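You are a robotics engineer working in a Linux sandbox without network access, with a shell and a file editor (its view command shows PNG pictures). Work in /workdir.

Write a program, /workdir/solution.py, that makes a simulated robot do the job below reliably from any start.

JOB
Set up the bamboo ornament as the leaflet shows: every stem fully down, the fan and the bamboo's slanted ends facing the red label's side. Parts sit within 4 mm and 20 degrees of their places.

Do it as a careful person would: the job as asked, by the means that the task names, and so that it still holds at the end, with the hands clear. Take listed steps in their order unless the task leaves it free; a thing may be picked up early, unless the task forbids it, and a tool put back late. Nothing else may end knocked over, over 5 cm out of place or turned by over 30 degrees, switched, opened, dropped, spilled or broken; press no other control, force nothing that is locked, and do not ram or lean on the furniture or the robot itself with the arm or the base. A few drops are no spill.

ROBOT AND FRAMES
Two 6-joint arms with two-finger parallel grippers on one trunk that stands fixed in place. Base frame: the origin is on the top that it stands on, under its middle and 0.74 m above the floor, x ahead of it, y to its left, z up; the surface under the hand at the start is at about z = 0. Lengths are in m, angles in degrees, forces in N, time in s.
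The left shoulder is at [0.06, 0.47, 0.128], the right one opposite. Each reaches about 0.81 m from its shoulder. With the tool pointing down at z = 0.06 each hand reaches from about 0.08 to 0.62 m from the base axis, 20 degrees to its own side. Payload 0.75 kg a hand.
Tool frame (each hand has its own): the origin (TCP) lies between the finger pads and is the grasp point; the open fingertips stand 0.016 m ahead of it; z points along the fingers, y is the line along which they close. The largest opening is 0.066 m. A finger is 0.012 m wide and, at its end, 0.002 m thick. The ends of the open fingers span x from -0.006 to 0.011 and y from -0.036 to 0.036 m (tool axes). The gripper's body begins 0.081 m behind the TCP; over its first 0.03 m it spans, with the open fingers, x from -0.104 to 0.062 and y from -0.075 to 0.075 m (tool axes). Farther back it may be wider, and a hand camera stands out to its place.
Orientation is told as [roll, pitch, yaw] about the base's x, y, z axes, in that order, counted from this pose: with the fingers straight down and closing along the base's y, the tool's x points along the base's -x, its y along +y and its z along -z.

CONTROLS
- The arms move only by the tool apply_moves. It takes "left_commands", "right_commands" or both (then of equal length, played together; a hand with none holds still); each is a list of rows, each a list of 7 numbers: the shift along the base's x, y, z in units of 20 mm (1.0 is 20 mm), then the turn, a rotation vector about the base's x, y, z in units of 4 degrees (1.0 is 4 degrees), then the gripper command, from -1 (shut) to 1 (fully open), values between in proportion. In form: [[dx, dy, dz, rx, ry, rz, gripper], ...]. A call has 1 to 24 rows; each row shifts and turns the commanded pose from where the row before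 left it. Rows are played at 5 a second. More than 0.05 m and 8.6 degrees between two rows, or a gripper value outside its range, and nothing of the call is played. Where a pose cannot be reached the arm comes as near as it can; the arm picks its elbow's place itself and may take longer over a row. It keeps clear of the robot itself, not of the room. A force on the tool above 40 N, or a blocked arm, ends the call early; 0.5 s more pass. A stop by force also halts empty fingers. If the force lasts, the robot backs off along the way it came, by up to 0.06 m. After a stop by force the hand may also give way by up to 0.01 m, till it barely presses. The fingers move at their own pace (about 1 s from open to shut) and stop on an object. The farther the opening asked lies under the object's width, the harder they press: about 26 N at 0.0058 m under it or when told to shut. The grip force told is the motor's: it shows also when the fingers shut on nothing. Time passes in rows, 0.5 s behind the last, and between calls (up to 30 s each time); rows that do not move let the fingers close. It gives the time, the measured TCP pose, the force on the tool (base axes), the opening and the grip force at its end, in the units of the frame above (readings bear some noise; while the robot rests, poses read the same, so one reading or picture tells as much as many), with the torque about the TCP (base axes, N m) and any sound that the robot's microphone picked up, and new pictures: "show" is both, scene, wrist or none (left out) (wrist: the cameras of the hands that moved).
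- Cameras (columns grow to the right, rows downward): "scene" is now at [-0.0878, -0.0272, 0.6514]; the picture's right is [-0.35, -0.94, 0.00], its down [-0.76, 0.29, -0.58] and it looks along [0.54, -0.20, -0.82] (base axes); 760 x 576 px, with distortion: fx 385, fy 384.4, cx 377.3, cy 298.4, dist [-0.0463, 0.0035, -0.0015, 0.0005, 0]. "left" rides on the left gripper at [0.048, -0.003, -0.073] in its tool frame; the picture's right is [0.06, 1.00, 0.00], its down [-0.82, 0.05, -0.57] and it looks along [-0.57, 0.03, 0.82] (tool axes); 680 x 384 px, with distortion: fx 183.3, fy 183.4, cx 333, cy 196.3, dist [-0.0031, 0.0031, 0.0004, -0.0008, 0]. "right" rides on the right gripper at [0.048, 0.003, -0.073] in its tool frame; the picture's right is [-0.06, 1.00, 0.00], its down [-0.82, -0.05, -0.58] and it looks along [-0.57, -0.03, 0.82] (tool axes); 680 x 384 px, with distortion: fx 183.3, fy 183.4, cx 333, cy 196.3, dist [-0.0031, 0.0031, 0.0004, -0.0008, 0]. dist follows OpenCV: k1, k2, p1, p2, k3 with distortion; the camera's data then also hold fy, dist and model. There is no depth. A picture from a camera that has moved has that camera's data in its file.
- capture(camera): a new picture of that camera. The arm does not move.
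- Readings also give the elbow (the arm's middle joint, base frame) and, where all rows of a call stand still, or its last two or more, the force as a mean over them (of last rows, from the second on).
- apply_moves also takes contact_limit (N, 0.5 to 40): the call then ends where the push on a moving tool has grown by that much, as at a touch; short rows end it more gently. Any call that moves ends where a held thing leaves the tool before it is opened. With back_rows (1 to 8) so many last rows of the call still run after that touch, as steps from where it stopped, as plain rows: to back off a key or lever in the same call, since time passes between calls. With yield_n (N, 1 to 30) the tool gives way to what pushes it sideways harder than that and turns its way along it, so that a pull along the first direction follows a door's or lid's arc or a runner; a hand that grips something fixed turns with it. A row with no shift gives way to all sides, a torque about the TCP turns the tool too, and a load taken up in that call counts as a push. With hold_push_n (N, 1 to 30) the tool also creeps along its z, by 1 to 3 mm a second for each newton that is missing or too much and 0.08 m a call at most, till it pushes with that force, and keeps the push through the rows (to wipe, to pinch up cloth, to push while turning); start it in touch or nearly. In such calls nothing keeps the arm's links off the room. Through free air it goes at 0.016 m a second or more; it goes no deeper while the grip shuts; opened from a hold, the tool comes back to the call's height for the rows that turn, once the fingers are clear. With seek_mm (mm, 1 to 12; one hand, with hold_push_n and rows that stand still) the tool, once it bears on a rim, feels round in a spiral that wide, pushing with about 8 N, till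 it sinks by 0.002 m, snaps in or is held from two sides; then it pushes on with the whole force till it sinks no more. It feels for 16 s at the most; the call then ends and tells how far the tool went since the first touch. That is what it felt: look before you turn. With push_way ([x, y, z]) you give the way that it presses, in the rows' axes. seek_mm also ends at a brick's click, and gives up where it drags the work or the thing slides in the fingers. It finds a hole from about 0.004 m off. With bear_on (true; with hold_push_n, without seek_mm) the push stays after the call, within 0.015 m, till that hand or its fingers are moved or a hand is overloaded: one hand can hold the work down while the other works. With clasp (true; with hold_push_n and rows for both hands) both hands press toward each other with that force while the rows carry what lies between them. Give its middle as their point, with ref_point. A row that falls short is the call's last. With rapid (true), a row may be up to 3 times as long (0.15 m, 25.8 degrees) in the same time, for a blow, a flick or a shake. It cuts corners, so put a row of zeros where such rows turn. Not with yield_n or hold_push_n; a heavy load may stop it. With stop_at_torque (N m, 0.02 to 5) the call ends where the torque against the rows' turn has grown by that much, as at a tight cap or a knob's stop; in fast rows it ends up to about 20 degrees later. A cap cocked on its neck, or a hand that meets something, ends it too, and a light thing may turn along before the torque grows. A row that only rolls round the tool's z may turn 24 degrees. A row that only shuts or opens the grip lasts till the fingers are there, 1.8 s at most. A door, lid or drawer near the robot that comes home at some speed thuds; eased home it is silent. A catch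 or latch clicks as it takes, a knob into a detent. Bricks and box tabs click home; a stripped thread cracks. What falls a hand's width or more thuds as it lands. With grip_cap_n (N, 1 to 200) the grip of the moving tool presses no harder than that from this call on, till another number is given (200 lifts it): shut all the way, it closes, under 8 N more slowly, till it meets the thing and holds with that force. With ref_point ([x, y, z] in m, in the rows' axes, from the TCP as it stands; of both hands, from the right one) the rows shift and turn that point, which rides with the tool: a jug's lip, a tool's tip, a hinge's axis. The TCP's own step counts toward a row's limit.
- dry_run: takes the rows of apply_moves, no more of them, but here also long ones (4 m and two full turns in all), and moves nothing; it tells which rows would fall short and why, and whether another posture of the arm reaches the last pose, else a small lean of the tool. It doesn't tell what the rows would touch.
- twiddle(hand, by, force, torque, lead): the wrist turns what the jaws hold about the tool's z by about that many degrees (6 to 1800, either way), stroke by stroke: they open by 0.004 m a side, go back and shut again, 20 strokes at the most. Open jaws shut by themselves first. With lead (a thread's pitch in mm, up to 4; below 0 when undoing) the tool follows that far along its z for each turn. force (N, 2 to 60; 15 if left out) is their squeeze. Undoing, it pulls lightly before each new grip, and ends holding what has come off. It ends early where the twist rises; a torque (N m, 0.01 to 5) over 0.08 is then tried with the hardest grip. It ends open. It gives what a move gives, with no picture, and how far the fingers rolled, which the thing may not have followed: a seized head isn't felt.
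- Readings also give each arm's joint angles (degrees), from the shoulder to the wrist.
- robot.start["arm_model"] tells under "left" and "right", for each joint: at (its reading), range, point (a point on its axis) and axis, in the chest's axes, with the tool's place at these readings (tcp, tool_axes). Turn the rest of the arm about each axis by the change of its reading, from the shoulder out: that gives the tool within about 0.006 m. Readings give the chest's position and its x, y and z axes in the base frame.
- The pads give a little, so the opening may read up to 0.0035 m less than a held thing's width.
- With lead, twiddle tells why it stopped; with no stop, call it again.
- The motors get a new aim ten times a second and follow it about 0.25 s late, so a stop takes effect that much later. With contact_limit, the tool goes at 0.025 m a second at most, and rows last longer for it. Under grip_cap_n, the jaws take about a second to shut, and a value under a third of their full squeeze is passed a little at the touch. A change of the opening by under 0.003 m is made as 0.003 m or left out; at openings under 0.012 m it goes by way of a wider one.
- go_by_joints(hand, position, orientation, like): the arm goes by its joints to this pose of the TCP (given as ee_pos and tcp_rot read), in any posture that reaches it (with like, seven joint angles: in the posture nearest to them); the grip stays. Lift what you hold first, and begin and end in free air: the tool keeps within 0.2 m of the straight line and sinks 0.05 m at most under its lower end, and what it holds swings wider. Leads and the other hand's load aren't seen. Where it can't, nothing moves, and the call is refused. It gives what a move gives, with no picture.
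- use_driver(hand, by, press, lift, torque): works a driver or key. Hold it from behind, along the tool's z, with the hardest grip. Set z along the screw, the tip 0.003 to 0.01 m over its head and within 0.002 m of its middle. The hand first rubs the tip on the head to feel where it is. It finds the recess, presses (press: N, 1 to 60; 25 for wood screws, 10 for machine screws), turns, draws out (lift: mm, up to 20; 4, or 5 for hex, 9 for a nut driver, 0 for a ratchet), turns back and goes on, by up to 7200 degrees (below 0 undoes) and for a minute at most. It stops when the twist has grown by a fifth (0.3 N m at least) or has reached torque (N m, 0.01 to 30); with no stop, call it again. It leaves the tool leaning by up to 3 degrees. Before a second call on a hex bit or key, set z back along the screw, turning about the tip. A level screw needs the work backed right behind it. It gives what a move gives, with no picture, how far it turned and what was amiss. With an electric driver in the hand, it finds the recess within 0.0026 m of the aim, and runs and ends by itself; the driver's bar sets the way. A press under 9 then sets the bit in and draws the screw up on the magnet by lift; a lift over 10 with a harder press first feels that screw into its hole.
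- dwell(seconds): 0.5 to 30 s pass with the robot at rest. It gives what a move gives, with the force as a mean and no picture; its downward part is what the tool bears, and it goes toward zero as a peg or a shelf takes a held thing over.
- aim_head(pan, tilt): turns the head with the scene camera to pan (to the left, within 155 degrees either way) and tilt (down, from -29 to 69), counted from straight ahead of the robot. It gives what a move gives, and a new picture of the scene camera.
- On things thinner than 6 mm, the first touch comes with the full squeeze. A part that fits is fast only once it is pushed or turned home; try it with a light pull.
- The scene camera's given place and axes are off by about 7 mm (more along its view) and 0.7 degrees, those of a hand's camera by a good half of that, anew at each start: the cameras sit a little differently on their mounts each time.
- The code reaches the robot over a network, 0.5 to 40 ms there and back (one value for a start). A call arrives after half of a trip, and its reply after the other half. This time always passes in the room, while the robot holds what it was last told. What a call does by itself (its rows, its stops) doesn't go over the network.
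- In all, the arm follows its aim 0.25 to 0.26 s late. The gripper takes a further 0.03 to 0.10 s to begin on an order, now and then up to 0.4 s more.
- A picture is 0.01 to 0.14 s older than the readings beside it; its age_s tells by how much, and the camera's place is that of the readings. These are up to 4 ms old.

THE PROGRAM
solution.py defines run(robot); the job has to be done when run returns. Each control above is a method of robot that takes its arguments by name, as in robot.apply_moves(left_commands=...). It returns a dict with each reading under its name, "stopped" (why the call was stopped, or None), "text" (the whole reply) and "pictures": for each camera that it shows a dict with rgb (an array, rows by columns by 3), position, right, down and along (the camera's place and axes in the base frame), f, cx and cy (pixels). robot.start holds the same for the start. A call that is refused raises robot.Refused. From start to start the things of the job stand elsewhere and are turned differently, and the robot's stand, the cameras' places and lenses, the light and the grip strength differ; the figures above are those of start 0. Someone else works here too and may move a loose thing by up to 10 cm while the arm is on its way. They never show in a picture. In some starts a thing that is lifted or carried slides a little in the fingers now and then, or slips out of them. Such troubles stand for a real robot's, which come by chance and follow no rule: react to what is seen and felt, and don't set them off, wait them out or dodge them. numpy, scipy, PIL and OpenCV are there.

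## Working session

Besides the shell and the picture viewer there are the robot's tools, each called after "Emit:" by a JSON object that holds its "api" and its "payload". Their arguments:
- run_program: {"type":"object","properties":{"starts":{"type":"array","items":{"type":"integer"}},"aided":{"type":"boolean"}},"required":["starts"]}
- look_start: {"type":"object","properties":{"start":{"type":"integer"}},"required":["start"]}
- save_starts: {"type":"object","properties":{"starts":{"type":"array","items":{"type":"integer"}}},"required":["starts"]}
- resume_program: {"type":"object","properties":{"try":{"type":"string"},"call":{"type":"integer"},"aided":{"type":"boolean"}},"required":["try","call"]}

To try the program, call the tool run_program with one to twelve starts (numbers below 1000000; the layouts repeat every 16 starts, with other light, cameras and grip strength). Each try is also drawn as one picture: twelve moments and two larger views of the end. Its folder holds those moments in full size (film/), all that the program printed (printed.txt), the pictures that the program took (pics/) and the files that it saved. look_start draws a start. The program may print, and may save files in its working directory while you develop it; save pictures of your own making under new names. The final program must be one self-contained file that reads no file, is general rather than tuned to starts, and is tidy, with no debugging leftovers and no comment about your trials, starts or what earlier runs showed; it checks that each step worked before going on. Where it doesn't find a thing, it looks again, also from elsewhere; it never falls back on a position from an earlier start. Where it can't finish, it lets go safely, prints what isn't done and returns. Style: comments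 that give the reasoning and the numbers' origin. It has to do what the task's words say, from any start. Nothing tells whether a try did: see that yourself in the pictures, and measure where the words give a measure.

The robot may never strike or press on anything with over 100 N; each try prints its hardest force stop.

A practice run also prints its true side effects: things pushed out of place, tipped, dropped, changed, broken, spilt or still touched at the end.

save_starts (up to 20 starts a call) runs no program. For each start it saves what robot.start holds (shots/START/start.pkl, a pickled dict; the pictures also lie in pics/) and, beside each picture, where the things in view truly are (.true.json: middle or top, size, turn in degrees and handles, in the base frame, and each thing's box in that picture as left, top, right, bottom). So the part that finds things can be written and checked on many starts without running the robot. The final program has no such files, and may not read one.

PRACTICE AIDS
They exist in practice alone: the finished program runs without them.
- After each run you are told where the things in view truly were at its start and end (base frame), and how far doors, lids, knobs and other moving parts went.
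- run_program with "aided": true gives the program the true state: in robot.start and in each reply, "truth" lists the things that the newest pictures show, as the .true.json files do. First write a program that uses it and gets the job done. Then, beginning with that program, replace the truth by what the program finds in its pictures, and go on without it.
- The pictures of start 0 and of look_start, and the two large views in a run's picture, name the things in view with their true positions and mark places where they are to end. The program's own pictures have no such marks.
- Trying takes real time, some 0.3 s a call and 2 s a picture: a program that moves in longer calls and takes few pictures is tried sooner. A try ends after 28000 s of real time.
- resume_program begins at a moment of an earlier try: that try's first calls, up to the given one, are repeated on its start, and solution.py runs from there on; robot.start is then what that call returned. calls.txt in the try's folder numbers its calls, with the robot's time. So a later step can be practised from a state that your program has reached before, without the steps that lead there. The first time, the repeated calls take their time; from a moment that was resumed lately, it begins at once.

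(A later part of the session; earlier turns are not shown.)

Emit:
{"api": "run_program", "payload": {"starts": [134,150,149,151,155,152,153,154,145,148,156,157], "aided": true}}

```text
start 134: the program ran to its end; ended at 847 s after 374 calls; force stops 0; side effects: none; picture: runs/022_start134/film.png
truly, at the start (base frame, m): ornament base middle [0.349, -0.185, 0.034], turned 88.0 degrees; short bamboo middle [0.354, 0.07, 0.069], turned -134.0 degrees; middle bamboo middle [0.36, 0.015, 0.084], turned -14.0 degrees; tall bamboo middle [0.349, 0.124, 0.099], turned -49.0 degrees; pine sprig middle [0.254, -0.072, 0.015], turned 89.0 degrees; pine sprig middle [0.369, -0.472, 0.015], turned 31.0 degrees; plum blossom sprig middle [0.28, -0.384, 0.069], turned -90.0 degrees; berry sprig middle [0.281, -0.312, 0.065], turned -90.0 degrees; purple kale rosette middle [0.549, 0.103, 0.038], turned 5.0 degrees; gold fan middle [0.284, 0.023, 0.051], turned -44.0 degrees; bamboo stand middle [0.32, 0.066, 0.014], turned -84.0 degrees; sprig stand middle [0.318, -0.348, 0.014], turned -90.0 degrees; ornament leaflet middle [0.601, -0.191, 0.133], turned -90.0 degrees; yellow plug middle [0.38, 0.216, 0.007], turned -90.0 degrees; yellow lead middle [0.269, 0.276, 0.003]; yellow plug middle [0.38, 0.336, 0.007], turned -90.0 degrees
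truly, at the end (base frame, m): ornament base middle [0.349, -0.185, 0.034], turned 88.0 degrees; short bamboo middle [0.345, -0.168, 0.098], turned 86.0 degrees; middle bamboo middle [0.344, -0.202, 0.113], turned 78.0 degrees; tall bamboo middle [0.31, -0.184, 0.128], turned 83.0 degrees; pine sprig middle [0.307, -0.133, 0.099], turned 77.0 degrees; pine sprig middle [0.303, -0.235, 0.099], turned -179.0 degrees; plum blossom sprig middle [0.355, -0.24, 0.098], turned 117.0 degrees; berry sprig middle [0.36, -0.13, 0.094], turned -150.0 degrees; purple kale rosette middle [0.394, -0.215, 0.073], turned -48.0 degrees; gold fan middle [0.396, -0.16, 0.08], turned -91.0 degrees; sprig stand middle [0.318, -0.35, 0.014], turned -90.0 degrees; blue plug middle [0.378, 0.392, 0.007], turned -90.0 degrees; yellow plug middle [0.38, 0.336, 0.007], turned -90.0 degrees; yellow lead middle [0.269, 0.276, 0.003]; yellow plug middle [0.38, 0.216, 0.007], turned -90.0 degrees
The ornament is set up.

start 150: the program ran to its end; ended at 896 s after 390 calls; force stops 0; side effects: none; picture: runs/022_start150/film.png
truly, at the start (base frame, m): ornament base middle [0.349, -0.185, 0.034], turned 88.0 degrees; short bamboo middle [0.354, 0.07, 0.069], turned -134.0 degrees; middle bamboo middle [0.36, 0.015, 0.084], turned -14.0 degrees; tall bamboo middle [0.349, 0.124, 0.099], turned -49.0 degrees; pine sprig middle [0.254, -0.072, 0.015], turned 89.0 degrees; pine sprig middle [0.369, -0.472, 0.015], turned 31.0 degrees; plum blossom sprig middle [0.28, -0.384, 0.069], turned -90.0 degrees; berry sprig middle [0.281, -0.312, 0.065], turned -90.0 degrees; purple kale rosette middle [0.549, 0.103, 0.038], turned 5.0 degrees; gold fan middle [0.284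, 0.023, 0.051], turned -44.0 degrees; sprig stand middle [0.318, -0.348, 0.014], turned -90.0 degrees; wiring chart middle [0.651, 0.54, 0.163], turned -90.0 degrees; ornament leaflet middle [0.601, -0.191, 0.133], turned -90.0 degrees; blue plug middle [0.378, 0.392, 0.007], turned -90.0 degrees; yellow plug middle [0.38, 0.336, 0.007], turned -90.0 degrees; bamboo stand middle [0.32, 0.066, 0.014], turned -84.0 degrees
truly, at the end (base frame, m): ornament base middle [0.349, -0.185, 0.034], turned 88.0 degrees; short bamboo middle [0.345, -0.169, 0.098], turned 83.0 degrees; middle bamboo middle [0.343, -0.202, 0.113], turned 83.0 degrees; tall bamboo middle [0.309, -0.184, 0.128], turned 88.0 degrees; pine sprig middle [0.307, -0.133, 0.099], turned 74.0 degrees; pine sprig middle [0.303, -0.234, 0.099], turned -48.0 degrees; plum blossom sprig middle [0.355, -0.241, 0.098], turned 118.0 degrees; berry sprig middle [0.36, -0.131, 0.094], turned 66.0 degrees; purple kale rosette middle [0.394, -0.215, 0.073], turned -53.0 degrees; gold fan middle [0.396, -0.159, 0.08], turned 87.0 degrees; sprig stand middle [0.318, -0.349, 0.014], turned -90.0 degrees; blue plug middle [0.378, 0.392, 0.007], turned -90.0 degrees; yellow plug middle [0.38, 0.336, 0.007], turned -90.0 degrees; yellow lead middle [0.269, 0.276, 0.003]
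Trying again: the pine sprig is not where it was
The ornament is set up.

start 149: the program ran to its end; ended at 748 s after 323 calls; force stops 0; side effects: none; picture: runs/022_start149/film.png
truly, at the start (base frame, m): ornament base middle [0.287, -0.14, 0.034], turned -83.0 degrees; short bamboo middle [0.257, 0.074, 0.069], turned -118.0 degrees; middle bamboo middle [0.277, 0.023, 0.084], turned 2.0 degrees; tall bamboo middle [0.237, 0.125, 0.099], turned -33.0 degrees; pine sprig middle [0.162, -0.258, 0.015], turned 23.0 degrees; pine sprig middle [0.12, -0.142, 0.015], turned 104.0 degrees; plum blossom sprig middle [0.28, -0.434, 0.069], turned -89.0 degrees; berry sprig middle [0.279, -0.362, 0.065], turned -89.0 degrees; purple kale rosette middle [0.369, 0.122, 0.038], turned -60.0 degrees; gold fan middle [0.202, 0.009, 0.051], turned -28.0 degrees; wiring chart middle [0.601, 0.54, 0.163], turned -90.0 degrees; sprig stand middle [0.317, -0.398, 0.014], turned -89.0 degrees; blue plug middle [0.328, 0.392, 0.007], turned -90.0 degrees; yellow plug middle [0.33, 0.336, 0.007], turned -90.0 degrees; ornament leaflet middle [0.522, -0.24, 0.133], turned -85.0 degrees; yellow plug middle [0.33, 0.216, 0.007], turned -90.0 degrees
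truly, at the end (base frame, m): ornament base middle [0.287, -0.14, 0.034], turned -83.0 degrees; short bamboo middle [0.293, -0.155, 0.098], turned -77.0 degrees; middle bamboo middle [0.29, -0.122, 0.113], turned -83.0 degrees; tall bamboo middle [0.326, -0.135, 0.128], turned -85.0 degrees; pine sprig middle [0.337, -0.184, 0.099], turned -166.0 degrees; pine sprig middle [0.324, -0.083, 0.099], turned -148.0 degrees; plum blossom sprig middle [0.272, -0.086, 0.098], turned 99.0 degrees; berry sprig middle [0.286, -0.195, 0.094], turned 54.0 degrees; purple kale rosette middle [0.237, -0.118, 0.073], turned -113.0 degrees; gold fan middle [0.245, -0.173, 0.08], turned 98.0 degrees; sprig stand middle [0.318, -0.398, 0.014], turned -90.0 degrees; blue plug middle [0.328, 0.392, 0.007], turned -90.0 degrees; yellow plug middle [0.33, 0.336, 0.007], turned -90.0 degrees; wiring chart middle [0.601, 0.54, 0.163], turned -90.0 degrees; yellow lead middle [0.22, 0.276, 0.003]; ornament leaflet middle [0.522, -0.24, 0.133], turned -85.0 degrees
The ornament is set up.

start 151: the program ran to its end; ended at 694 s after 319 calls; force stops 0; side effects: none; picture: runs/022_start151/film.png
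truly, at the start (base frame, m): ornament base middle [0.268, -0.173, 0.034], turned 96.0 degrees; short bamboo middle [0.256, 0.052, 0.069], turned -116.0 degrees; middle bamboo middle [0.278, 0.001, 0.084], turned 4.0 degrees; tall bamboo middle [0.233, 0.102, 0.099], turned -31.0 degrees; pine sprig middle [0.396, -0.264, 0.015], turned 78.0 degrees; pine sprig middle [0.106, -0.243, 0.015], turned -133.0 degrees; plum blossom sprig middle [0.292, -0.386, 0.069], turned -90.0 degrees; berry sprig middle [0.292, -0.314, 0.065], turned -90.0 degrees; purple kale rosette middle [0.169, 0.113, 0.03], turned 88.0 degrees; gold fan middle [0.203, -0.015, 0.051], turned -26.0 degrees; sprig stand middle [0.33, -0.35, 0.014], turned -90.0 degrees; blue plug middle [0.378, 0.392, 0.007], turned -90.0 degrees; wiring chart middle [0.651, 0.54, 0.163], turned -90.0 degrees; yellow plug middle [0.38, 0.336, 0.007], turned -90.0 degrees; yellow lead middle [0.27, 0.276, 0.003]; yellow plug middle [0.38, 0.216, 0.007], turned -90.0 degrees
truly, at the end (base frame, m): ornament base middle [0.268, -0.173, 0.034], turned 96.0 degrees; short bamboo middle [0.261, -0.156, 0.098], turned 100.0 degrees; middle bamboo middle [0.265, -0.19, 0.113], turned 92.0 degrees; tall bamboo middle [0.228, -0.177, 0.128], turned 92.0 degrees; pine sprig middle [0.218, -0.127, 0.099], turned 35.0 degrees; pine sprig middle [0.23, -0.229, 0.099], turned 164.0 degrees; plum blossom sprig middle [0.282, -0.226, 0.098], turned 140.0 degrees; berry sprig middle [0.27, -0.117, 0.094], turned -168.0 degrees; purple kale rosette middle [0.317, -0.196, 0.073], turned -42.0 degrees; gold fan middle [0.311, -0.14, 0.08], turned -85.0 degrees; sprig stand middle [0.33, -0.35, 0.014], turned -90.0 degrees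; blue plug middle [0.378, 0.392, 0.007], turned -90.0 degrees; yellow plug middle [0.38, 0.336, 0.007], turned -90.0 degrees; yellow lead middle [0.27, 0.276, 0.003]; yellow plug middle [0.38, 0.216, 0.007], turned -90.0 degrees
The ornament is set up.

start 155: the program ran to its end; ended at 1256 s after 514 calls; force stops 0; side effects: none; picture: runs/022_start155/film.png
truly, at the start (base frame, m): ornament base middle [0.147, -0.141, 0.034], turned 179.0 degrees; short bamboo middle [0.332, 0.099, 0.069], turned -124.0 degrees; middle bamboo middle [0.347, 0.046, 0.084], turned -4.0 degrees; tall bamboo middle [0.317, 0.152, 0.099], turned -39.0 degrees; pine sprig middle [0.291, -0.188, 0.015], turned -161.0 degrees; pine sprig middle [0.155, -0.285, 0.015], turned -45.0 degrees; plum blossom sprig middle [0.248, -0.39, 0.069], turned -94.0 degrees; berry sprig middle [0.254, -0.318, 0.065], turned -94.0 degrees; purple kale rosette middle [0.231, 0.168, 0.03], turned -144.0 degrees; gold fan middle [0.271, 0.04, 0.051], turned -34.0 degrees; wiring chart middle [0.601, 0.54, 0.163], turned -90.0 degrees; sprig stand middle [0.289, -0.357, 0.014], turned -94.0 degrees; blue plug middle [0.328, 0.392, 0.007], turned -90.0 degrees; yellow plug middle [0.33, 0.336, 0.007], turned -90.0 degrees; ornament leaflet middle [0.537, -0.144, 0.133], turned -96.0 degrees; yellow plug middle [0.33, 0.216, 0.007], turned -90.0 degrees
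truly, at the end (base frame, m): ornament base middle [0.147, -0.141, 0.034], turned 179.0 degrees; short bamboo middle [0.13, -0.145, 0.098], turned -173.0 degrees; middle bamboo middle [0.164, -0.146, 0.113], turned -176.0 degrees; tall bamboo middle [0.146, -0.18, 0.128], turned 179.0 degrees; pine sprig middle [0.198, -0.185, 0.099], turned -113.0 degrees; pine sprig middle [0.095, -0.183, 0.099], turned 84.0 degrees; plum blossom sprig middle [0.203, -0.134, 0.098], turned 0.0 degrees; berry sprig middle [0.093, -0.131, 0.094], turned 53.0 degrees; purple kale rosette middle [0.176, -0.095, 0.073], turned 164.0 degrees; gold fan middle [0.12, -0.094, 0.08], turned 0.0 degrees; sprig stand middle [0.29, -0.357, 0.014], turned -94.0 degrees; blue plug middle [0.328, 0.392, 0.007], turned -90.0 degrees; yellow plug middle [0.33, 0.336, 0.007], turned -90.0 degrees; yellow lead middle [0.22, 0.276, 0.003]; wiring chart middle [0.601, 0.54, 0.163], turned -90.0 degrees; yellow plug middle [0.33, 0.216, 0.007], turned -90.0 degrees
Trying again: the stand has come up with the short bamboo
Trying again: the stand has come up with the short bamboo
Trying again: the stand has come up with the short bamboo
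Trying again: the stand has come up with the berry sprig
Trying again: the stand has come up with the berry sprig
Trying again: the stand has come up with the berry sprig
Trying again: the stand has come up with the plum blossom sprig
The ornament is set up.

start 152: the program ran to its end; ended at 802 s after 371 calls; force stops 0; side effects: none; picture: runs/022_start152/film.png
truly, at the start (base frame, m): ornament base middle [0.222, -0.164, 0.034], turned 127.0 degrees; short bamboo middle [0.408, 0.077, 0.069], turned -138.0 degrees; middle bamboo middle [0.41, 0.022, 0.084], turned -18.0 degrees; tall bamboo middle [0.406, 0.132, 0.099], turned -53.0 degrees; pine sprig middle [0.225, -0.366, 0.015], turned -163.0 degrees; pine sprig middle [0.387, -0.113, 0.015], turned -178.0 degrees; plum blossom sprig middle [0.309, -0.418, 0.069], turned -86.0 degrees; berry sprig middle [0.304, -0.346, 0.065], turned -86.0 degrees; purple kale rosette middle [0.137, 0.12, 0.038], turned -104.0 degrees; gold fan middle [0.335, 0.034, 0.051], turned -48.0 degrees; blue plug middle [0.378, 0.392, 0.007], turned -90.0 degrees; yellow plug middle [0.38, 0.336, 0.007], turned -90.0 degrees; wiring chart middle [0.651, 0.54, 0.163], turned -90.0 degrees; yellow lead middle [0.27, 0.276, 0.003]; yellow plug middle [0.38, 0.216, 0.007], turned -90.0 degrees; sprig stand middle [0.344, -0.379, 0.014], turned -86.0 degrees
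truly, at the end (base frame, m): ornament base middle [0.222, -0.164, 0.034], turned 127.0 degrees; short bamboo middle [0.207, -0.154, 0.098], turned 132.0 degrees; middle bamboo middle [0.228, -0.181, 0.113], turned 120.0 degrees; tall bamboo middle [0.19, -0.189, 0.128], turned 132.0 degrees; pine sprig middle [0.155, -0.151, 0.099], turned 148.0 degrees; pine sprig middle [0.218, -0.232, 0.099], turned -161.0 degrees; plum blossom sprig middle [0.261, -0.203, 0.098], turned -178.0 degrees; berry sprig middle [0.195, -0.116, 0.094], turned -86.0 degrees; purple kale rosette middle [0.275, -0.159, 0.073], turned -23.0 degrees; gold fan middle [0.241, -0.114, 0.08], turned -55.0 degrees; sprig stand middle [0.343, -0.38, 0.014], turned -86.0 degrees; blue plug middle [0.378, 0.392, 0.007], turned -90.0 degrees; yellow plug middle [0.38, 0.336, 0.007], turned -90.0 degrees; yellow lead middle [0.27, 0.276, 0.003]; yellow plug middle [0.38, 0.216, 0.007], turned -90.0 degrees
The ornament is set up.

start 153: the program ran to its end; ended at 749 s after 335 calls; force stops 0; side effects: none; picture: runs/022_start153/film.png
truly, at the start (base frame, m): ornament base middle [0.301, -0.18, 0.034], turned -161.0 degrees; short bamboo middle [0.395, 0.035, 0.069], turned -152.0 degrees; middle bamboo middle [0.384, -0.019, 0.084], turned -32.0 degrees; tall bamboo middle [0.407, 0.088, 0.099], turned -67.0 degrees; pine sprig middle [0.202, -0.36, 0.015], turned -12.0 degrees; pine sprig middle [0.344, -0.531, 0.015], turned -58.0 degrees; plum blossom sprig middle [0.298, -0.399, 0.069], turned -88.0 degrees; berry sprig middle [0.296, -0.327, 0.065], turned -88.0 degrees; purple kale rosette middle [0.12, -0.104, 0.038], turned -65.0 degrees; gold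 fan middle [0.314, 0.011, 0.051], turned -62.0 degrees; blue plug middle [0.378, 0.342, 0.007], turned -90.0 degrees; wiring chart middle [0.651, 0.49, 0.163], turned -90.0 degrees; yellow plug middle [0.38, 0.286, 0.007], turned -90.0 degrees; yellow lead middle [0.27, 0.226, 0.003]; sprig stand middle [0.335, -0.362, 0.014], turned -88.0 degrees; yellow plug middle [0.38, 0.166, 0.007], turned -90.0 degrees
truly, at the end (base frame, m): ornament base middle [0.301, -0.18, 0.034], turned -161.0 degrees; short bamboo middle [0.287, -0.191, 0.098], turned -156.0 degrees; middle bamboo middle [0.319, -0.179, 0.113], turned -161.0 degrees; tall bamboo middle [0.315, -0.218, 0.128], turned -161.0 degrees; pine sprig middle [0.268, -0.239, 0.099], turned 76.0 degrees; pine sprig middle [0.364, -0.205, 0.099], turned -125.0 degrees; plum blossom sprig middle [0.351, -0.153, 0.098], turned -141.0 degrees; berry sprig middle [0.247, -0.19, 0.094], turned 120.0 degrees; purple kale rosette middle [0.312, -0.127, 0.073], turned -56.0 degrees; gold fan middle [0.26, -0.146, 0.08], turned -161.0 degrees; sprig stand middle [0.335, -0.362, 0.014], turned -88.0 degrees; blue plug middle [0.378, 0.342, 0.007], turned -90.0 degrees; yellow plug middle [0.38, 0.286, 0.007], turned -90.0 degrees; yellow lead middle [0.27, 0.226, 0.003]; wiring chart middle [0.651, 0.49, 0.163], turned -90.0 degrees
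The ornament is set up.

start 154: the program ran to its end; ended at 741 s after 321 calls; force stops 0; side effects: none; picture: runs/022_start154/film.png
truly, at the start (base frame, m): ornament base middle [0.222, -0.18, 0.034], turned -87.0 degrees; short bamboo middle [0.407, 0.003, 0.069], turned -145.0 degrees; middle bamboo middle [0.402, -0.052, 0.084], turned -25.0 degrees; tall bamboo middle [0.412, 0.058, 0.099], turned -60.0 degrees; pine sprig middle [0.195, -0.32, 0.015], turned -80.0 degrees; pine sprig middle [0.382, -0.221, 0.015], turned 64.0 degrees; plum blossom sprig middle [0.304, -0.439, 0.069], turned -95.0 degrees; berry sprig middle [0.31, -0.367, 0.065], turned -95.0 degrees; purple kale rosette middle [0.085, -0.025, 0.038], turned -76.0 degrees; gold fan middle [0.329, -0.03, 0.051], turned -55.0 degrees; sprig stand middle [0.344, -0.406, 0.014], turned -95.0 degrees; wiring chart middle [0.651, 0.49, 0.163], turned -90.0 degrees; blue plug middle [0.378, 0.342, 0.007], turned -90.0 degrees; yellow plug middle [0.38, 0.286, 0.007], turned -90.0 degrees; yellow lead middle [0.27, 0.226, 0.003]; ornament leaflet middle [0.583, -0.244, 0.133], turned -89.0 degrees
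truly, at the end (base frame, m): ornament base middle [0.222, -0.18, 0.034], turned -87.0 degrees; short bamboo middle [0.229, -0.197, 0.098], turned -81.0 degrees; middle bamboo middle [0.226, -0.163, 0.113], turned -90.0 degrees; tall bamboo middle [0.262, -0.178, 0.128], turned -92.0 degrees; pine sprig middle [0.269, -0.229, 0.099], turned -150.0 degrees; pine sprig middle [0.264, -0.127, 0.099], turned -104.0 degrees; plum blossom sprig middle [0.212, -0.126, 0.098], turned 93.0 degrees; berry sprig middle [0.217, -0.236, 0.094], turned 30.0 degrees; purple kale rosette middle [0.175, -0.155, 0.073], turned -165.0 degrees; gold fan middle [0.178, -0.211, 0.08], turned 93.0 degrees; sprig stand middle [0.344, -0.407, 0.014], turned -94.0 degrees; blue plug middle [0.378, 0.342, 0.007], turned -90.0 degrees; yellow plug middle [0.38, 0.286, 0.007], turned -90.0 degrees; yellow lead middle [0.27, 0.226, 0.003]; wiring chart middle [0.651, 0.49, 0.163], turned -90.0 degrees
The ornament is set up.

start 145: the program ran to its end; ended at 708 s after 322 calls; force stops 0; side effects: none; picture: runs/022_start145/film.png
truly, at the start (base frame, m): ornament base middle [0.341, -0.166, 0.034], turned 179.0 degrees; short bamboo middle [0.383, 0.04, 0.069], turned -143.0 degrees; middle bamboo middle [0.38, -0.015, 0.084], turned -23.0 degrees; tall bamboo middle [0.387, 0.095, 0.099], turned -58.0 degrees; pine sprig middle [0.393, -0.301, 0.015], turned 32.0 degrees; pine sprig middle [0.161, -0.298, 0.015], turned -106.0 degrees; plum blossom sprig middle [0.26, -0.476, 0.077], turned -120.0 degrees; berry sprig middle [0.261, -0.398, 0.065], turned -120.0 degrees; purple kale rosette middle [0.201, -0.208, 0.038], turned -61.0 degrees; gold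 fan middle [0.306, 0.004, 0.051], turned -53.0 degrees; sprig stand middle [0.293, -0.434, 0.014], turned -97.0 degrees; wiring chart middle [0.651, 0.49, 0.163], turned -90.0 degrees; blue plug middle [0.378, 0.342, 0.007], turned -90.0 degrees; yellow plug middle [0.38, 0.286, 0.007], turned -90.0 degrees; ornament leaflet middle [0.566, -0.211, 0.133], turned -93.0 degrees; yellow lead middle [0.27, 0.226, 0.003]
truly, at the end (base frame, m): ornament base middle [0.341, -0.166, 0.034], turned 179.0 degrees; short bamboo middle [0.324, -0.171, 0.098], turned -175.0 degrees; middle bamboo middle [0.358, -0.171, 0.113], turned 173.0 degrees; tall bamboo middle [0.341, -0.206, 0.128], turned -177.0 degrees; pine sprig middle [0.289, -0.21, 0.099], turned 123.0 degrees; pine sprig middle [0.392, -0.21, 0.099], turned -147.0 degrees; plum blossom sprig middle [0.396, -0.158, 0.098], turned -53.0 degrees; berry sprig middle [0.286, -0.157, 0.094], turned -61.0 degrees; purple kale rosette middle [0.37, -0.121, 0.073], turned -76.0 degrees; gold fan middle [0.313, -0.12, 0.08], turned -3.0 degrees; sprig stand middle [0.293, -0.434, 0.014], turned -97.0 degrees; blue plug middle [0.378, 0.342, 0.007], turned -90.0 degrees; yellow plug middle [0.38, 0.286, 0.007], turned -90.0 degrees; yellow lead middle [0.27, 0.226, 0.003]; wiring chart middle [0.651, 0.49, 0.163], turned -90.0 degrees
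The ornament is set up.

start 148: the program ran to its end; ended at 712 s after 335 calls; force stops 0; side effects: none; picture: runs/022_start148/film.png
truly, at the start (base frame, m): ornament base middle [0.241, -0.148, 0.034], turned 117.0 degrees; short bamboo middle [0.319, 0.073, 0.069], turned -140.0 degrees; middle bamboo middle [0.319, 0.018, 0.084], turned -20.0 degrees; tall bamboo middle [0.319, 0.128, 0.099], turned -55.0 degrees; pine sprig middle [0.302, -0.375, 0.07], turned 18.0 degrees; pine sprig middle [0.269, -0.461, 0.015], turned 58.0 degrees; plum blossom sprig middle [0.229, -0.375, 0.069], turned -88.0 degrees; berry sprig middle [0.226, -0.303, 0.065], turned -88.0 degrees; purple kale rosette middle [0.147, 0.027, 0.038], turned -96.0 degrees; gold fan middle [0.244, 0.033, 0.051], turned -50.0 degrees; sprig stand middle [0.265, -0.337, 0.014], turned -88.0 degrees; wiring chart middle [0.601, 0.54, 0.163], turned -90.0 degrees; blue plug middle [0.328, 0.392, 0.007], turned -90.0 degrees; yellow plug middle [0.33, 0.336, 0.007], turned -90.0 degrees; ornament leaflet middle [0.526, -0.208, 0.133], turned -102.0 degrees; yellow plug middle [0.33, 0.216, 0.007], turned -90.0 degrees
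truly, at the end (base frame, m): ornament base middle [0.241, -0.148, 0.034], turned 117.0 degrees; short bamboo middle [0.229, -0.135, 0.098], turned 121.0 degrees; middle bamboo middle [0.244, -0.166, 0.113], turned 111.0 degrees; tall bamboo middle [0.205, -0.167, 0.128], turned 122.0 degrees; pine sprig middle [0.225, -0.214, 0.099], turned -18.0 degrees; pine sprig middle [0.178, -0.123, 0.099], turned 91.0 degrees; plum blossom sprig middle [0.273, -0.194, 0.098], turned -78.0 degrees; berry sprig middle [0.223, -0.096, 0.094], turned 45.0 degrees; purple kale rosette middle [0.295, -0.153, 0.073], turned -67.0 degrees; gold fan middle [0.27, -0.103, 0.08], turned 116.0 degrees; blue plug middle [0.328, 0.392, 0.007], turned -90.0 degrees; sprig stand middle [0.264, -0.338, 0.014], turned -88.0 degrees; yellow plug middle [0.33, 0.336, 0.007], turned -90.0 degrees; yellow lead middle [0.22, 0.276, 0.003]; wiring chart middle [0.601, 0.54, 0.163], turned -90.0 degrees; yellow plug middle [0.33, 0.216, 0.007], turned -90.0 degrees
The ornament is set up.

start 156: the program ran to its end; ended at 930 s after 396 calls; force stops 0; side effects: none; picture: runs/022_start156/film.png
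truly, at the start (base frame, m): ornament base middle [0.269, -0.176, 0.034], turned 85.0 degrees; short bamboo middle [0.263, 0.082, 0.069], turned -140.0 degrees; middle bamboo middle [0.263, 0.027, 0.084], turned -20.0 degrees; tall bamboo middle [0.263, 0.137, 0.099], turned -55.0 degrees; pine sprig middle [0.378, -0.364, 0.015], turned 26.0 degrees; pine sprig middle [0.402, -0.468, 0.015], turned -133.0 degrees; plum blossom sprig middle [0.239, -0.384, 0.069], turned -88.0 degrees; berry sprig middle [0.237, -0.312, 0.065], turned -88.0 degrees; purple kale rosette middle [0.137, -0.065, 0.038], turned 114.0 degrees; gold fan middle [0.188, 0.042, 0.051], turned -50.0 degrees; wiring chart middle [0.601, 0.54, 0.163], turned -90.0 degrees; sprig stand middle [0.276, -0.347, 0.014], turned -88.0 degrees; blue plug middle [0.328, 0.392, 0.007], turned -90.0 degrees; yellow plug middle [0.33, 0.336, 0.007], turned -90.0 degrees; yellow plug middle [0.33, 0.216, 0.007], turned -90.0 degrees; yellow lead middle [0.219, 0.276, 0.003]
truly, at the end (base frame, m): ornament base middle [0.269, -0.176, 0.034], turned 85.0 degrees; short bamboo middle [0.265, -0.159, 0.098], turned 84.0 degrees; middle bamboo middle [0.262, -0.193, 0.113], turned 85.0 degrees; tall bamboo middle [0.229, -0.173, 0.128], turned 92.0 degrees; pine sprig middle [0.221, -0.223, 0.099], turned 83.0 degrees; pine sprig middle [0.23, -0.121, 0.099], turned 69.0 degrees; plum blossom sprig middle [0.272, -0.232, 0.098], turned -111.0 degrees; berry sprig middle [0.282, -0.122, 0.094], turned -23.0 degrees; purple kale rosette middle [0.313, -0.208, 0.073], turned -148.0 degrees; gold fan middle [0.317, -0.152, 0.08], turned -96.0 degrees; blue plug middle [0.328, 0.392, 0.007], turned -90.0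 degrees; sprig stand middle [0.275, -0.348, 0.014], turned -88.0 degrees; yellow plug middle [0.33, 0.336, 0.007], turned -90.0 degrees; wiring chart middle [0.601, 0.54, 0.163], turned -90.0 degrees; yellow lead middle [0.219, 0.276, 0.003]; yellow plug middle [0.33, 0.216, 0.007], turned -90.0 degrees
Trying again: the stand has come up with the short bamboo
Trying again: the stand has come up with the short bamboo
The ornament is set up.

start 157: the program ran to its end; ended at 723 s after 314 calls; force stops 0; side effects: none; picture: runs/022_start157/film.png
truly, at the start (base frame, m): ornament base middle [0.36, -0.127, 0.034], turned -92.0 degrees; short bamboo middle [0.368, 0.064, 0.069], turned -137.0 degrees; middle bamboo middle [0.372, 0.009, 0.084], turned -17.0 degrees; tall bamboo middle [0.365, 0.119, 0.099], turned -52.0 degrees; pine sprig middle [0.364, -0.501, 0.015], turned -82.0 degrees; pine sprig middle [0.215, -0.129, 0.015], turned 19.0 degrees; plum blossom sprig middle [0.27, -0.418, 0.069], turned -87.0 degrees; berry sprig middle [0.266, -0.346, 0.065], turned -87.0 degrees; purple kale rosette middle [0.117, 0.111, 0.038], turned -120.0 degrees; gold fan middle [0.296, 0.02, 0.051], turned -47.0 degrees; sprig stand middle [0.306, -0.38, 0.014], turned -87.0 degrees; blue plug middle [0.378, 0.392, 0.007], turned -90.0 degrees; yellow plug middle [0.38, 0.336, 0.007], turned -90.0 degrees; yellow lead middle [0.269, 0.276, 0.003]; ornament leaflet middle [0.576, -0.21, 0.133], turned -83.0 degrees; wiring chart middle [0.651, 0.54, 0.163], turned -90.0 degrees
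truly, at the end (base frame, m): ornament base middle [0.36, -0.127, 0.034], turned -92.0 degrees; short bamboo middle [0.364, -0.144, 0.098], turned -89.0 degrees; middle bamboo middle [0.365, -0.11, 0.113], turned -100.0 degrees; tall bamboo middle [0.4, -0.129, 0.128], turned -92.0 degrees; pine sprig middle [0.398, -0.18, 0.099], turned -160.0 degrees; pine sprig middle [0.405, -0.078, 0.099], turned 50.0 degrees; plum blossom sprig middle [0.354, -0.072, 0.098], turned -52.0 degrees; berry sprig middle [0.349, -0.181, 0.094], turned 28.0 degrees; purple kale rosette middle [0.315, -0.097, 0.073], turned -177.0 degrees; gold fan middle [0.313, -0.153, 0.08], turned 87.0 degrees; sprig stand middle [0.305, -0.38, 0.014], turned -87.0 degrees; blue plug middle [0.378, 0.392, 0.007], turned -90.0 degrees; yellow plug middle [0.38, 0.336, 0.007], turned -90.0 degrees; yellow lead middle [0.269, 0.276, 0.003]
The ornament is set up.
```

```bash
cd /workdir && python summ.py 022 | cut -c1-200 | head -120
```

```text
## 022_start134 ['END 847.1 374 pictures 133 cpu 150.209425149 r 4921.768891334534 []']
  38 0 short [205 c44 cpu60 r3984] insert ('left', 'turned 90')
  49 0 short base True [ 0.7 -1.2 -0.2]
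  66 0 short base True [-1.8 -1. 0. ]
  101 1 middl base True [ 1.4 0.8 -0.1]
  158 3 pine  base True [-0.6 1.2 0.3]
  164 3 pine  base True [ 0.9 -1.7 0. ]
  214 4 pine  base True [ 1.4 -0. -0.1]
  238 5 berry base True [-1.4 0.9 -0.2]
  270 6 plum  base True [-0.7 -1.5 0.2]
  319 8 kale  [746 c333 cpu134 r4811] hand_over
## 022_start145 ['END 708.0 322 pictures 115 cpu 112.529483097 r 4727.966994524002 []']
## 022_start148 ['END 711.9 335 pictures 123 cpu 105.505459439 r 4717.233842372894 []']
  82 2 tall  [249 c91 cpu52 r3995] insert ('right', 'turned 160')
## 022_start149 ['END 747.6 323 pictures 119 cpu 140.411941264 r 4779.279496192932 []']
  158 4 pine  base True [-0.5 1.5 -0.1]
  303 8 kale  base False [0. 0. 0.]
## 022_start150 ['END 896.0 390 pictures 136 cpu 139.263226145 r 4903.013427972794 []']
  35 0 short [162 c39 cpu35 r3845] insert ('right', 'turned 240')
  61 0 short base True [-1.2 -0.5 0.1]
  123 3 pine  [430 c166 cpu79 r4269] recover ('TROUBLE', Trouble('the pine sprig is not where it was'), [0.0522, 0.0659])
  124 3 pine  [430 c166 cpu79 r4269] search
  125 3 pine  base True [1.3 1.3 0.3]
  136 3 pine  [472 c176 cpu85 r4313] take_stock 5
  160 3 pine  base False [0. 0. 0.]
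  163 3 pine  base True [-0.7 -1.2 -0.3]
  291 8 kale  [794 c348 cpu123 r4792] hand_over
## 022_start151 ['END 693.9 319 pictures 113 cpu 109.748568019 r 4765.269490718842 []']
## 022_start152 ['END 801.5 371 pictures 131 cpu 136.427174075 r 4878.8306889534 []']
  88 2 tall  [238 c93 cpu47 r4005] insert ('right', 'turned 170')
  184 3 pine  base True [-1. 0.1 -0.2]
  205 4 pine  [496 c207 cpu97 r4435] hand_over
  248 5 berry base True [ 1.3 0.4 -0.1]
  280 6 plum  base True [-1.5 -0.5 0. ]
## 022_start153 ['END 748.7 335 pictures 117 cpu 116.563243174 r 4824.668251752853 []']
  113 3 pine  base True [0.3 1. 0. ]
  127 3 pine  lower (2.6 -1.2 6.4|1.1) (1.4 -0.3 3.6|1.3) (1.0 0.8 -0.1|2.4) (0.4 1.2 -1.2|6.4) (0.3 0.7 0.3|-2.4)
  156 4 pine  base False [0. 0. 0.]
## 022_start154 ['END 740.5 321 pictures 117 cpu 122.897123915 r 4824.376056671143 []']
## 022_start155 ['END 1256.1 514 pictures 175 cpu 211.599250897 r 5416.9507694244385 []']
  33 0 short [164 c40 cpu47 r3896] recover ('TROUBLE', Trouble('the stand has come up with the short bamboo'), [0.0661, 0.0392])
  34 0 short [164 c40 cpu47 r3896] search
  46 0 short [202 c49 cpu54 r3952] take_stock 5
  67 0 short [230 c64 cpu58 r3992] recover ('TROUBLE', Trouble('the stand has come up with the short bamboo'), [0.0392, 0.0661])
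  68 0 short [230 c64 cpu58 r3992] search
  80 0 short [270 c73 cpu65 r4042] take_stock 5
  101 0 short [299 c87 cpu69 r4082] recover ('TROUBLE', Trouble('the stand has come up with the short bamboo'), [0.0661, 0.0364])
  102 0 short [299 c87 cpu69 r4082] search
  115 0 short [339 c97 cpu78 r4140] take_stock 5
  138 0 short [365 c107 cpu81 r4168] insert ('left', 'turned 290')
  139 0 short base True [ 1.4 -1. 0.1]
  146 0 short base True [0. 1. 0.1]
  306 5 berry [767 c312 cpu140 r4785] recover ('TROUBLE', Trouble('the stand has come up with the berry sprig'), [0.0545, 0.0657])
  307 5 berry [767 c312 cpu140 r4785] search
  309 5 berry base True [0.1 2.8 0.1]
  322 5 berry [812 c323 cpu148 r4835] take_stock 5
  343 5 berry [839 c336 cpu151 r4859] recover ('TROUBLE', Trouble('the stand has come up with the berry sprig'), [0.0542, 0.0657])
  344 5 berry [839 c336 cpu151 r4859] search
  346 5 berry base True [-0.3 -1. -0. ]
  358 5 berry [879 c346 cpu158 r4894] take_stock 5
  379 5 berry [903 c357 cpu161 r4913] recover ('TROUBLE', Trouble('the stand has come up with the berry sprig'), [0.0542, 0.0657])
  380 5 berry [903 c357 cpu161 r4913] search
  382 5 berry base True [ 1.3 -0.2 -0.8]
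  395 5 berry [941 c367 cpu171 r4950] take_stock 5
  444 6 plum  [1024 c409 cpu181 r5039] recover ('TROUBLE', Trouble('the stand has come up with the plum blossom sprig'), [0.0504, 0.0657])
  445 6 plum  [1024 c409 cpu181 r5039] search
  447 6 plum  base True [0.4 2. 0.1]
  458 6 plum  [1064 c419 cpu188 r5089] take_stock 5
  482 6 plum  base True [-0.6 -2.1 -0.1]
## 022_start156 ['END 929.9 396 pictures 143 cpu 171.77567932 r 4961.5594091415405 []']
  37 0 short [141 c35 cpu44 r3851] recover ('TROUBLE', Trouble('the stand has come up with the short bamboo'), [0.066, 0.039])
  38 0 short [141 c35 cpu44 r3851] search
  50 0 short [188 c47 cpu53 r3913] take_stock 5
  71 0 short [219 c60 cpu58 r3962] recover ('TROUBLE', Trouble('the stand has come up with the short bamboo'), [0.066, 0.04])
  72 0 short [219 c60 cpu58 r3962] search
  83 0 short [259 c69 cpu64 r4010] take_stock 5
  106 0 short [279 c78 cpu67 r4035] insert ('right', 'turned 280')
  129 0 short base True [1.5 0.1 0.2]
  181 2 tall  base True [-1.2 -0.5 -0.1]
  187 2 tall  lower (-1.0 -1.5 8.9|2.5) (-1.8 2.2 1.2|-2.9) (-1.4 -0.8 6.7|-2.7) (-0.8 -1.5 11.7|-4.3)
  251 4 pine  base True [-1.1 0.3 -0.1]
## 022_start157 ['END 723.1 314 pictures 115 cpu 121.252468985 r 4717.480231523514 []']
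  176 5 berry base True [-1.6 0.1 -0.2]
  202 6 plum  base True [ 1.3 -0.6 -0.1]
  275 8 kale  base False [0. 0. 0.]
```

```bash
cd /workdir && grep -n -B9 "stand has come" runs/022_start155/log.txt | cut -c1-190 | grep -v settle | head -60; cat sv.py t65.py
```

```text
24-[113 c28 cpu44 r3850] fill ================ 0 short bamboo
25-     first_grasp -> cost 10.3
26-[113 c28 cpu45 r3852] pick ('left', 'short bamboo', 'h72 t40 d-7 az140', 'TRUE [-1.3  0.7  0.7] tilt 0/1 yaw -124.0/-123')
27-      fit#62 short [16] 0.97/212  [-0.1 -0.3  0.4 -0.   0.3 -1.2] TRUE [-1.1  0.5  0.3] tilt 0/1 yaw -124.0/-124 col 0.37
30-       shut 26.3 21.1
31-      fit#63 short [17] 0.89/213  [-0.4  0.3 -0.1 -0.4  0.4 -0.4] TRUE [-0.4  0.5  0.1] tilt 1/1 yaw -124.0/-125
32-      fit#64 block [17] 0.27/49  [-2.4  0.2  0.   0.   0.   0.6] 
33:[164 c40 cpu47 r3896] recover ('TROUBLE', Trouble('the stand has come up with the short bamboo'), [0.0661, 0.0392])
--
58-       stands [((83, 64), array([291.9, 126.8]))] leaflet (array([ 442.6, -132.5]), -96)
59-     first_grasp -> cost 10.5
60-[202 c49 cpu57 r3954] pick ('right', 'short bamboo', 'h72 t40 d-7 az140', 'TRUE [-0.  0. -0.] tilt 0/0 yaw -124.0/-125')
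61-      fit#82 short [23] 0.89/217  [ 0.5  1.  -0.3  0.3 -0.2  1. ] TRUE [-0.5  1.   0.2] tilt 0/0 yaw -124.0/-124 col 0.13
64-       shut 26.3 21.1
65-      fit#83 short [24] 0.88/215  [ 0.1  0.5  0.3  0.1 -0.3 -0.5] TRUE [-0.4  1.3 -0.6] tilt 1/1 yaw -124.0/-124
66-      fit#84 block [24] 0.29/48  [-2.1 -0.7  0.   0.   0.   0.2] 
67:[230 c64 cpu58 r3992] recover ('TROUBLE', Trouble('the stand has come up with the short bamboo'), [0.0392, 0.0661])
--
92-       stands [((83, 64), array([291.9, 126.8])), ((64, 64), array([ 262.3, -355.6]))] leaflet (array([ 442.6, -132.5]), -96)
93-     first_grasp -> cost 11.0
94-[270 c73 cpu68 r4046] pick ('left', 'short bamboo', 'h72 t40 d0 az320', 'TRUE [-0.3  0.1  0. ] tilt 0/0 yaw -124.0/-124')
95-      fit#102 short [30] 0.95/101  [ 0.9  0.4 -0.1 -0.5 -0.8  1.2] TRUE [-0.2  1.   0.1] tilt 0/1 yaw -124.0/-123 col 0.50
98-       shut 26.3 20.6
99-      fit#103 short [31] 0.88/85  [-0.2 -0.1  0.1  0.1  0.5 -1.5] TRUE [-0.7  1.6 -0.7] tilt 0/0 yaw -124.0/-125
100-      fit#104 block [31] 0.24/55  [ 2.3  0.8  0.   0.   0.  -0.4] 
101:[299 c87 cpu69 r4082] recover ('TROUBLE', Trouble('the stand has come up with the short bamboo'), [0.0661, 0.0364])
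--
297-[740 c299 cpu137 r4751] fill ================ 5 berry sprig
298-     first_grasp -> cost 0.6
299-[740 c299 cpu137 r4752] pick ('right', 'berry sprig', 'h98 t10 d0 az0', 'TRUE [1.8 0.5 1.2] tilt 0/0 yaw -94.0/-72')
300-      fit#197 berry [103] 1.37/60  [0.2 0.9 0.2 0.5 0.2 0. ] TRUE [0.7 0.2 1. ] tilt 0/1 yaw -94.0/-72 col 0.52
303-       shut 25.6 21.1
304-      fit#198 berry [104] 1.40/67  [ 0.5  0.5 -0.1 -0.2  0.2  0. ] TRUE [0.6 1.3 0.5] tilt 1/1 yaw -94.0/-72
305-      fit#199 block [104] 0.41/107  [0.5 0.8 0.  0.  0.  0. ] 
306:[767 c312 cpu140 r4785] recover ('TROUBLE', Trouble('the stand has come up with the berry sprig'), [0.0545, 0.0657])
--
334-       stands [((83, 64), array([302.7,  89.1])), ((64, 64), array([ 262.3, -355.6]))] leaflet (array([ 442.6, -132.5]), -96)
335-     first_grasp -> cost 0.7
336-[812 c323 cpu150 r4837] pick ('right', 'berry sprig', 'h98 t10 d0 az170', 'TRUE [ 1.1  1.5 -0.3] tilt 0/0 yaw -93.0/-71')
337-      fit#217 berry [110] 1.47/63  [ 0.9 -0.3 -0.3 -0.2 -0.5  0. ] TRUE [1.1 2.7 0.1] tilt 0/1 yaw -93.0/-71 col 0.44
340-       shut 25.2 21.1
341-      fit#218 berry [111] 1.38/64  [ 0.2  0.1 -1.4  0.5 -0.7  0. ] TRUE [1.8 2.9 1. ] tilt 1/1 yaw -93.0/-71
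342-      fit#219 block [111] 0.42/99  [ 1.6  2.5  0.   0.   0.  -0. ] 
343:[839 c336 cpu151 r4859] recover ('TROUBLE', Trouble('the stand has come up with the berry sprig'), [0.0542, 0.0657])
--
370-       stands [((83, 64), array([302.7,  89.1])), ((64, 64), array([ 262.3, -355.6]))] leaflet (array([ 442.6, -132.5]), -96)
371-     first_grasp -> cost 1.2
372-[879 c346 cpu160 r4896] pick ('right', 'berry sprig', 'h98 t10 d0 az80', 'TRUE [ 0.9  1.3 -0.4] tilt 0/0 yaw -93.0/-71')
373-      fit#236 berry [117] 1.35/60  [-0.1  0.2  0.  -0.  -0.3  0. ] TRUE [ 0.8  1.3 -0.4] tilt 0/0 yaw -93.0/-71 col 0.37
376-       shut 25.2 21.0
377-      fit#237 berry [118] 1.24/67  [ 0.7  0.4 -1.3  0.2 -0.3  0. ] TRUE [0.6 2.1 0.1] tilt 0/1 yaw -93.0/-71
378-      fit#238 block [118] 0.31/96  [0.9 1.3 0.  0.  0.  0.1] 
379:[903 c357 cpu161 r4913] recover ('TROUBLE', Trouble('the stand has come up with the berry sprig'), [0.0542, 0.0657])
--
435-[1000 c397 cpu179 r5013] fill ================ 6 plum blossom sprig
436-     first_grasp -> cost 0.6
437-[1000 c397 cpu180 r5014] pick ('right', 'plum blossom sprig', 'h111 t0 d0 az240', 'TRUE [ 1.7  2.3 -0.3] tilt 0/1 yaw -95.0/75')
438-      fit#269 plum  [134] 0.95/46  [ 0.7 -0.7  0.   0.   0.1  0. ] TRUE [ 0.8  1.8 -0.3] tilt 0/0 yaw -95.0/75 col 0.02
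441-       shut 23.4 21.5
442-      fit#270 plum  [135] 1.13/51  [ 0.6  0.1  1.6  0.1 -0.9  0. ] TRUE [-0.5  1.8 -2.3] tilt 1/2 yaw -95.0/75
from lib import *
D,sc,arms,V=load2(sys.argv[1]); ns=list(map(int,sys.argv[2:]))
mont([(255*(V[n].rgb[...,::-1]/255.)**.8).astype(np.uint8) for n in ns],'v/a.png',3 if len(ns)>4 else 2,1,[f'{n} {V[n].arm.side} t{V[n].t}' for n in ns])
from lib import *
r=sys.argv[1]; D,sc,arms,V=load2(r); ims=[];lab=[]
for n in map(int,sys.argv[2:]):
    f,vs=fit_views(D,V,n); k=kind_of(f['name']); set_state(sc,max(vs,key=lambda v:v.n).state)
    me=min((p for p in sc.parts if p.kind is k),key=lambda p:norm(p.place[:3,3]-f['guess'][:3,3]) if p.place is not None else 9)
    for v in vs:
        ims.append(crop(v,k.look,[f['frame']],380,sc.things(me))); lab.append('fit%d v%d %s d%.2f'%(n,v.n,v.arm.side,norm(v.eye-f['frame'][:3,3])))
mont(ims,'v/a.png',4,1,lab)
```

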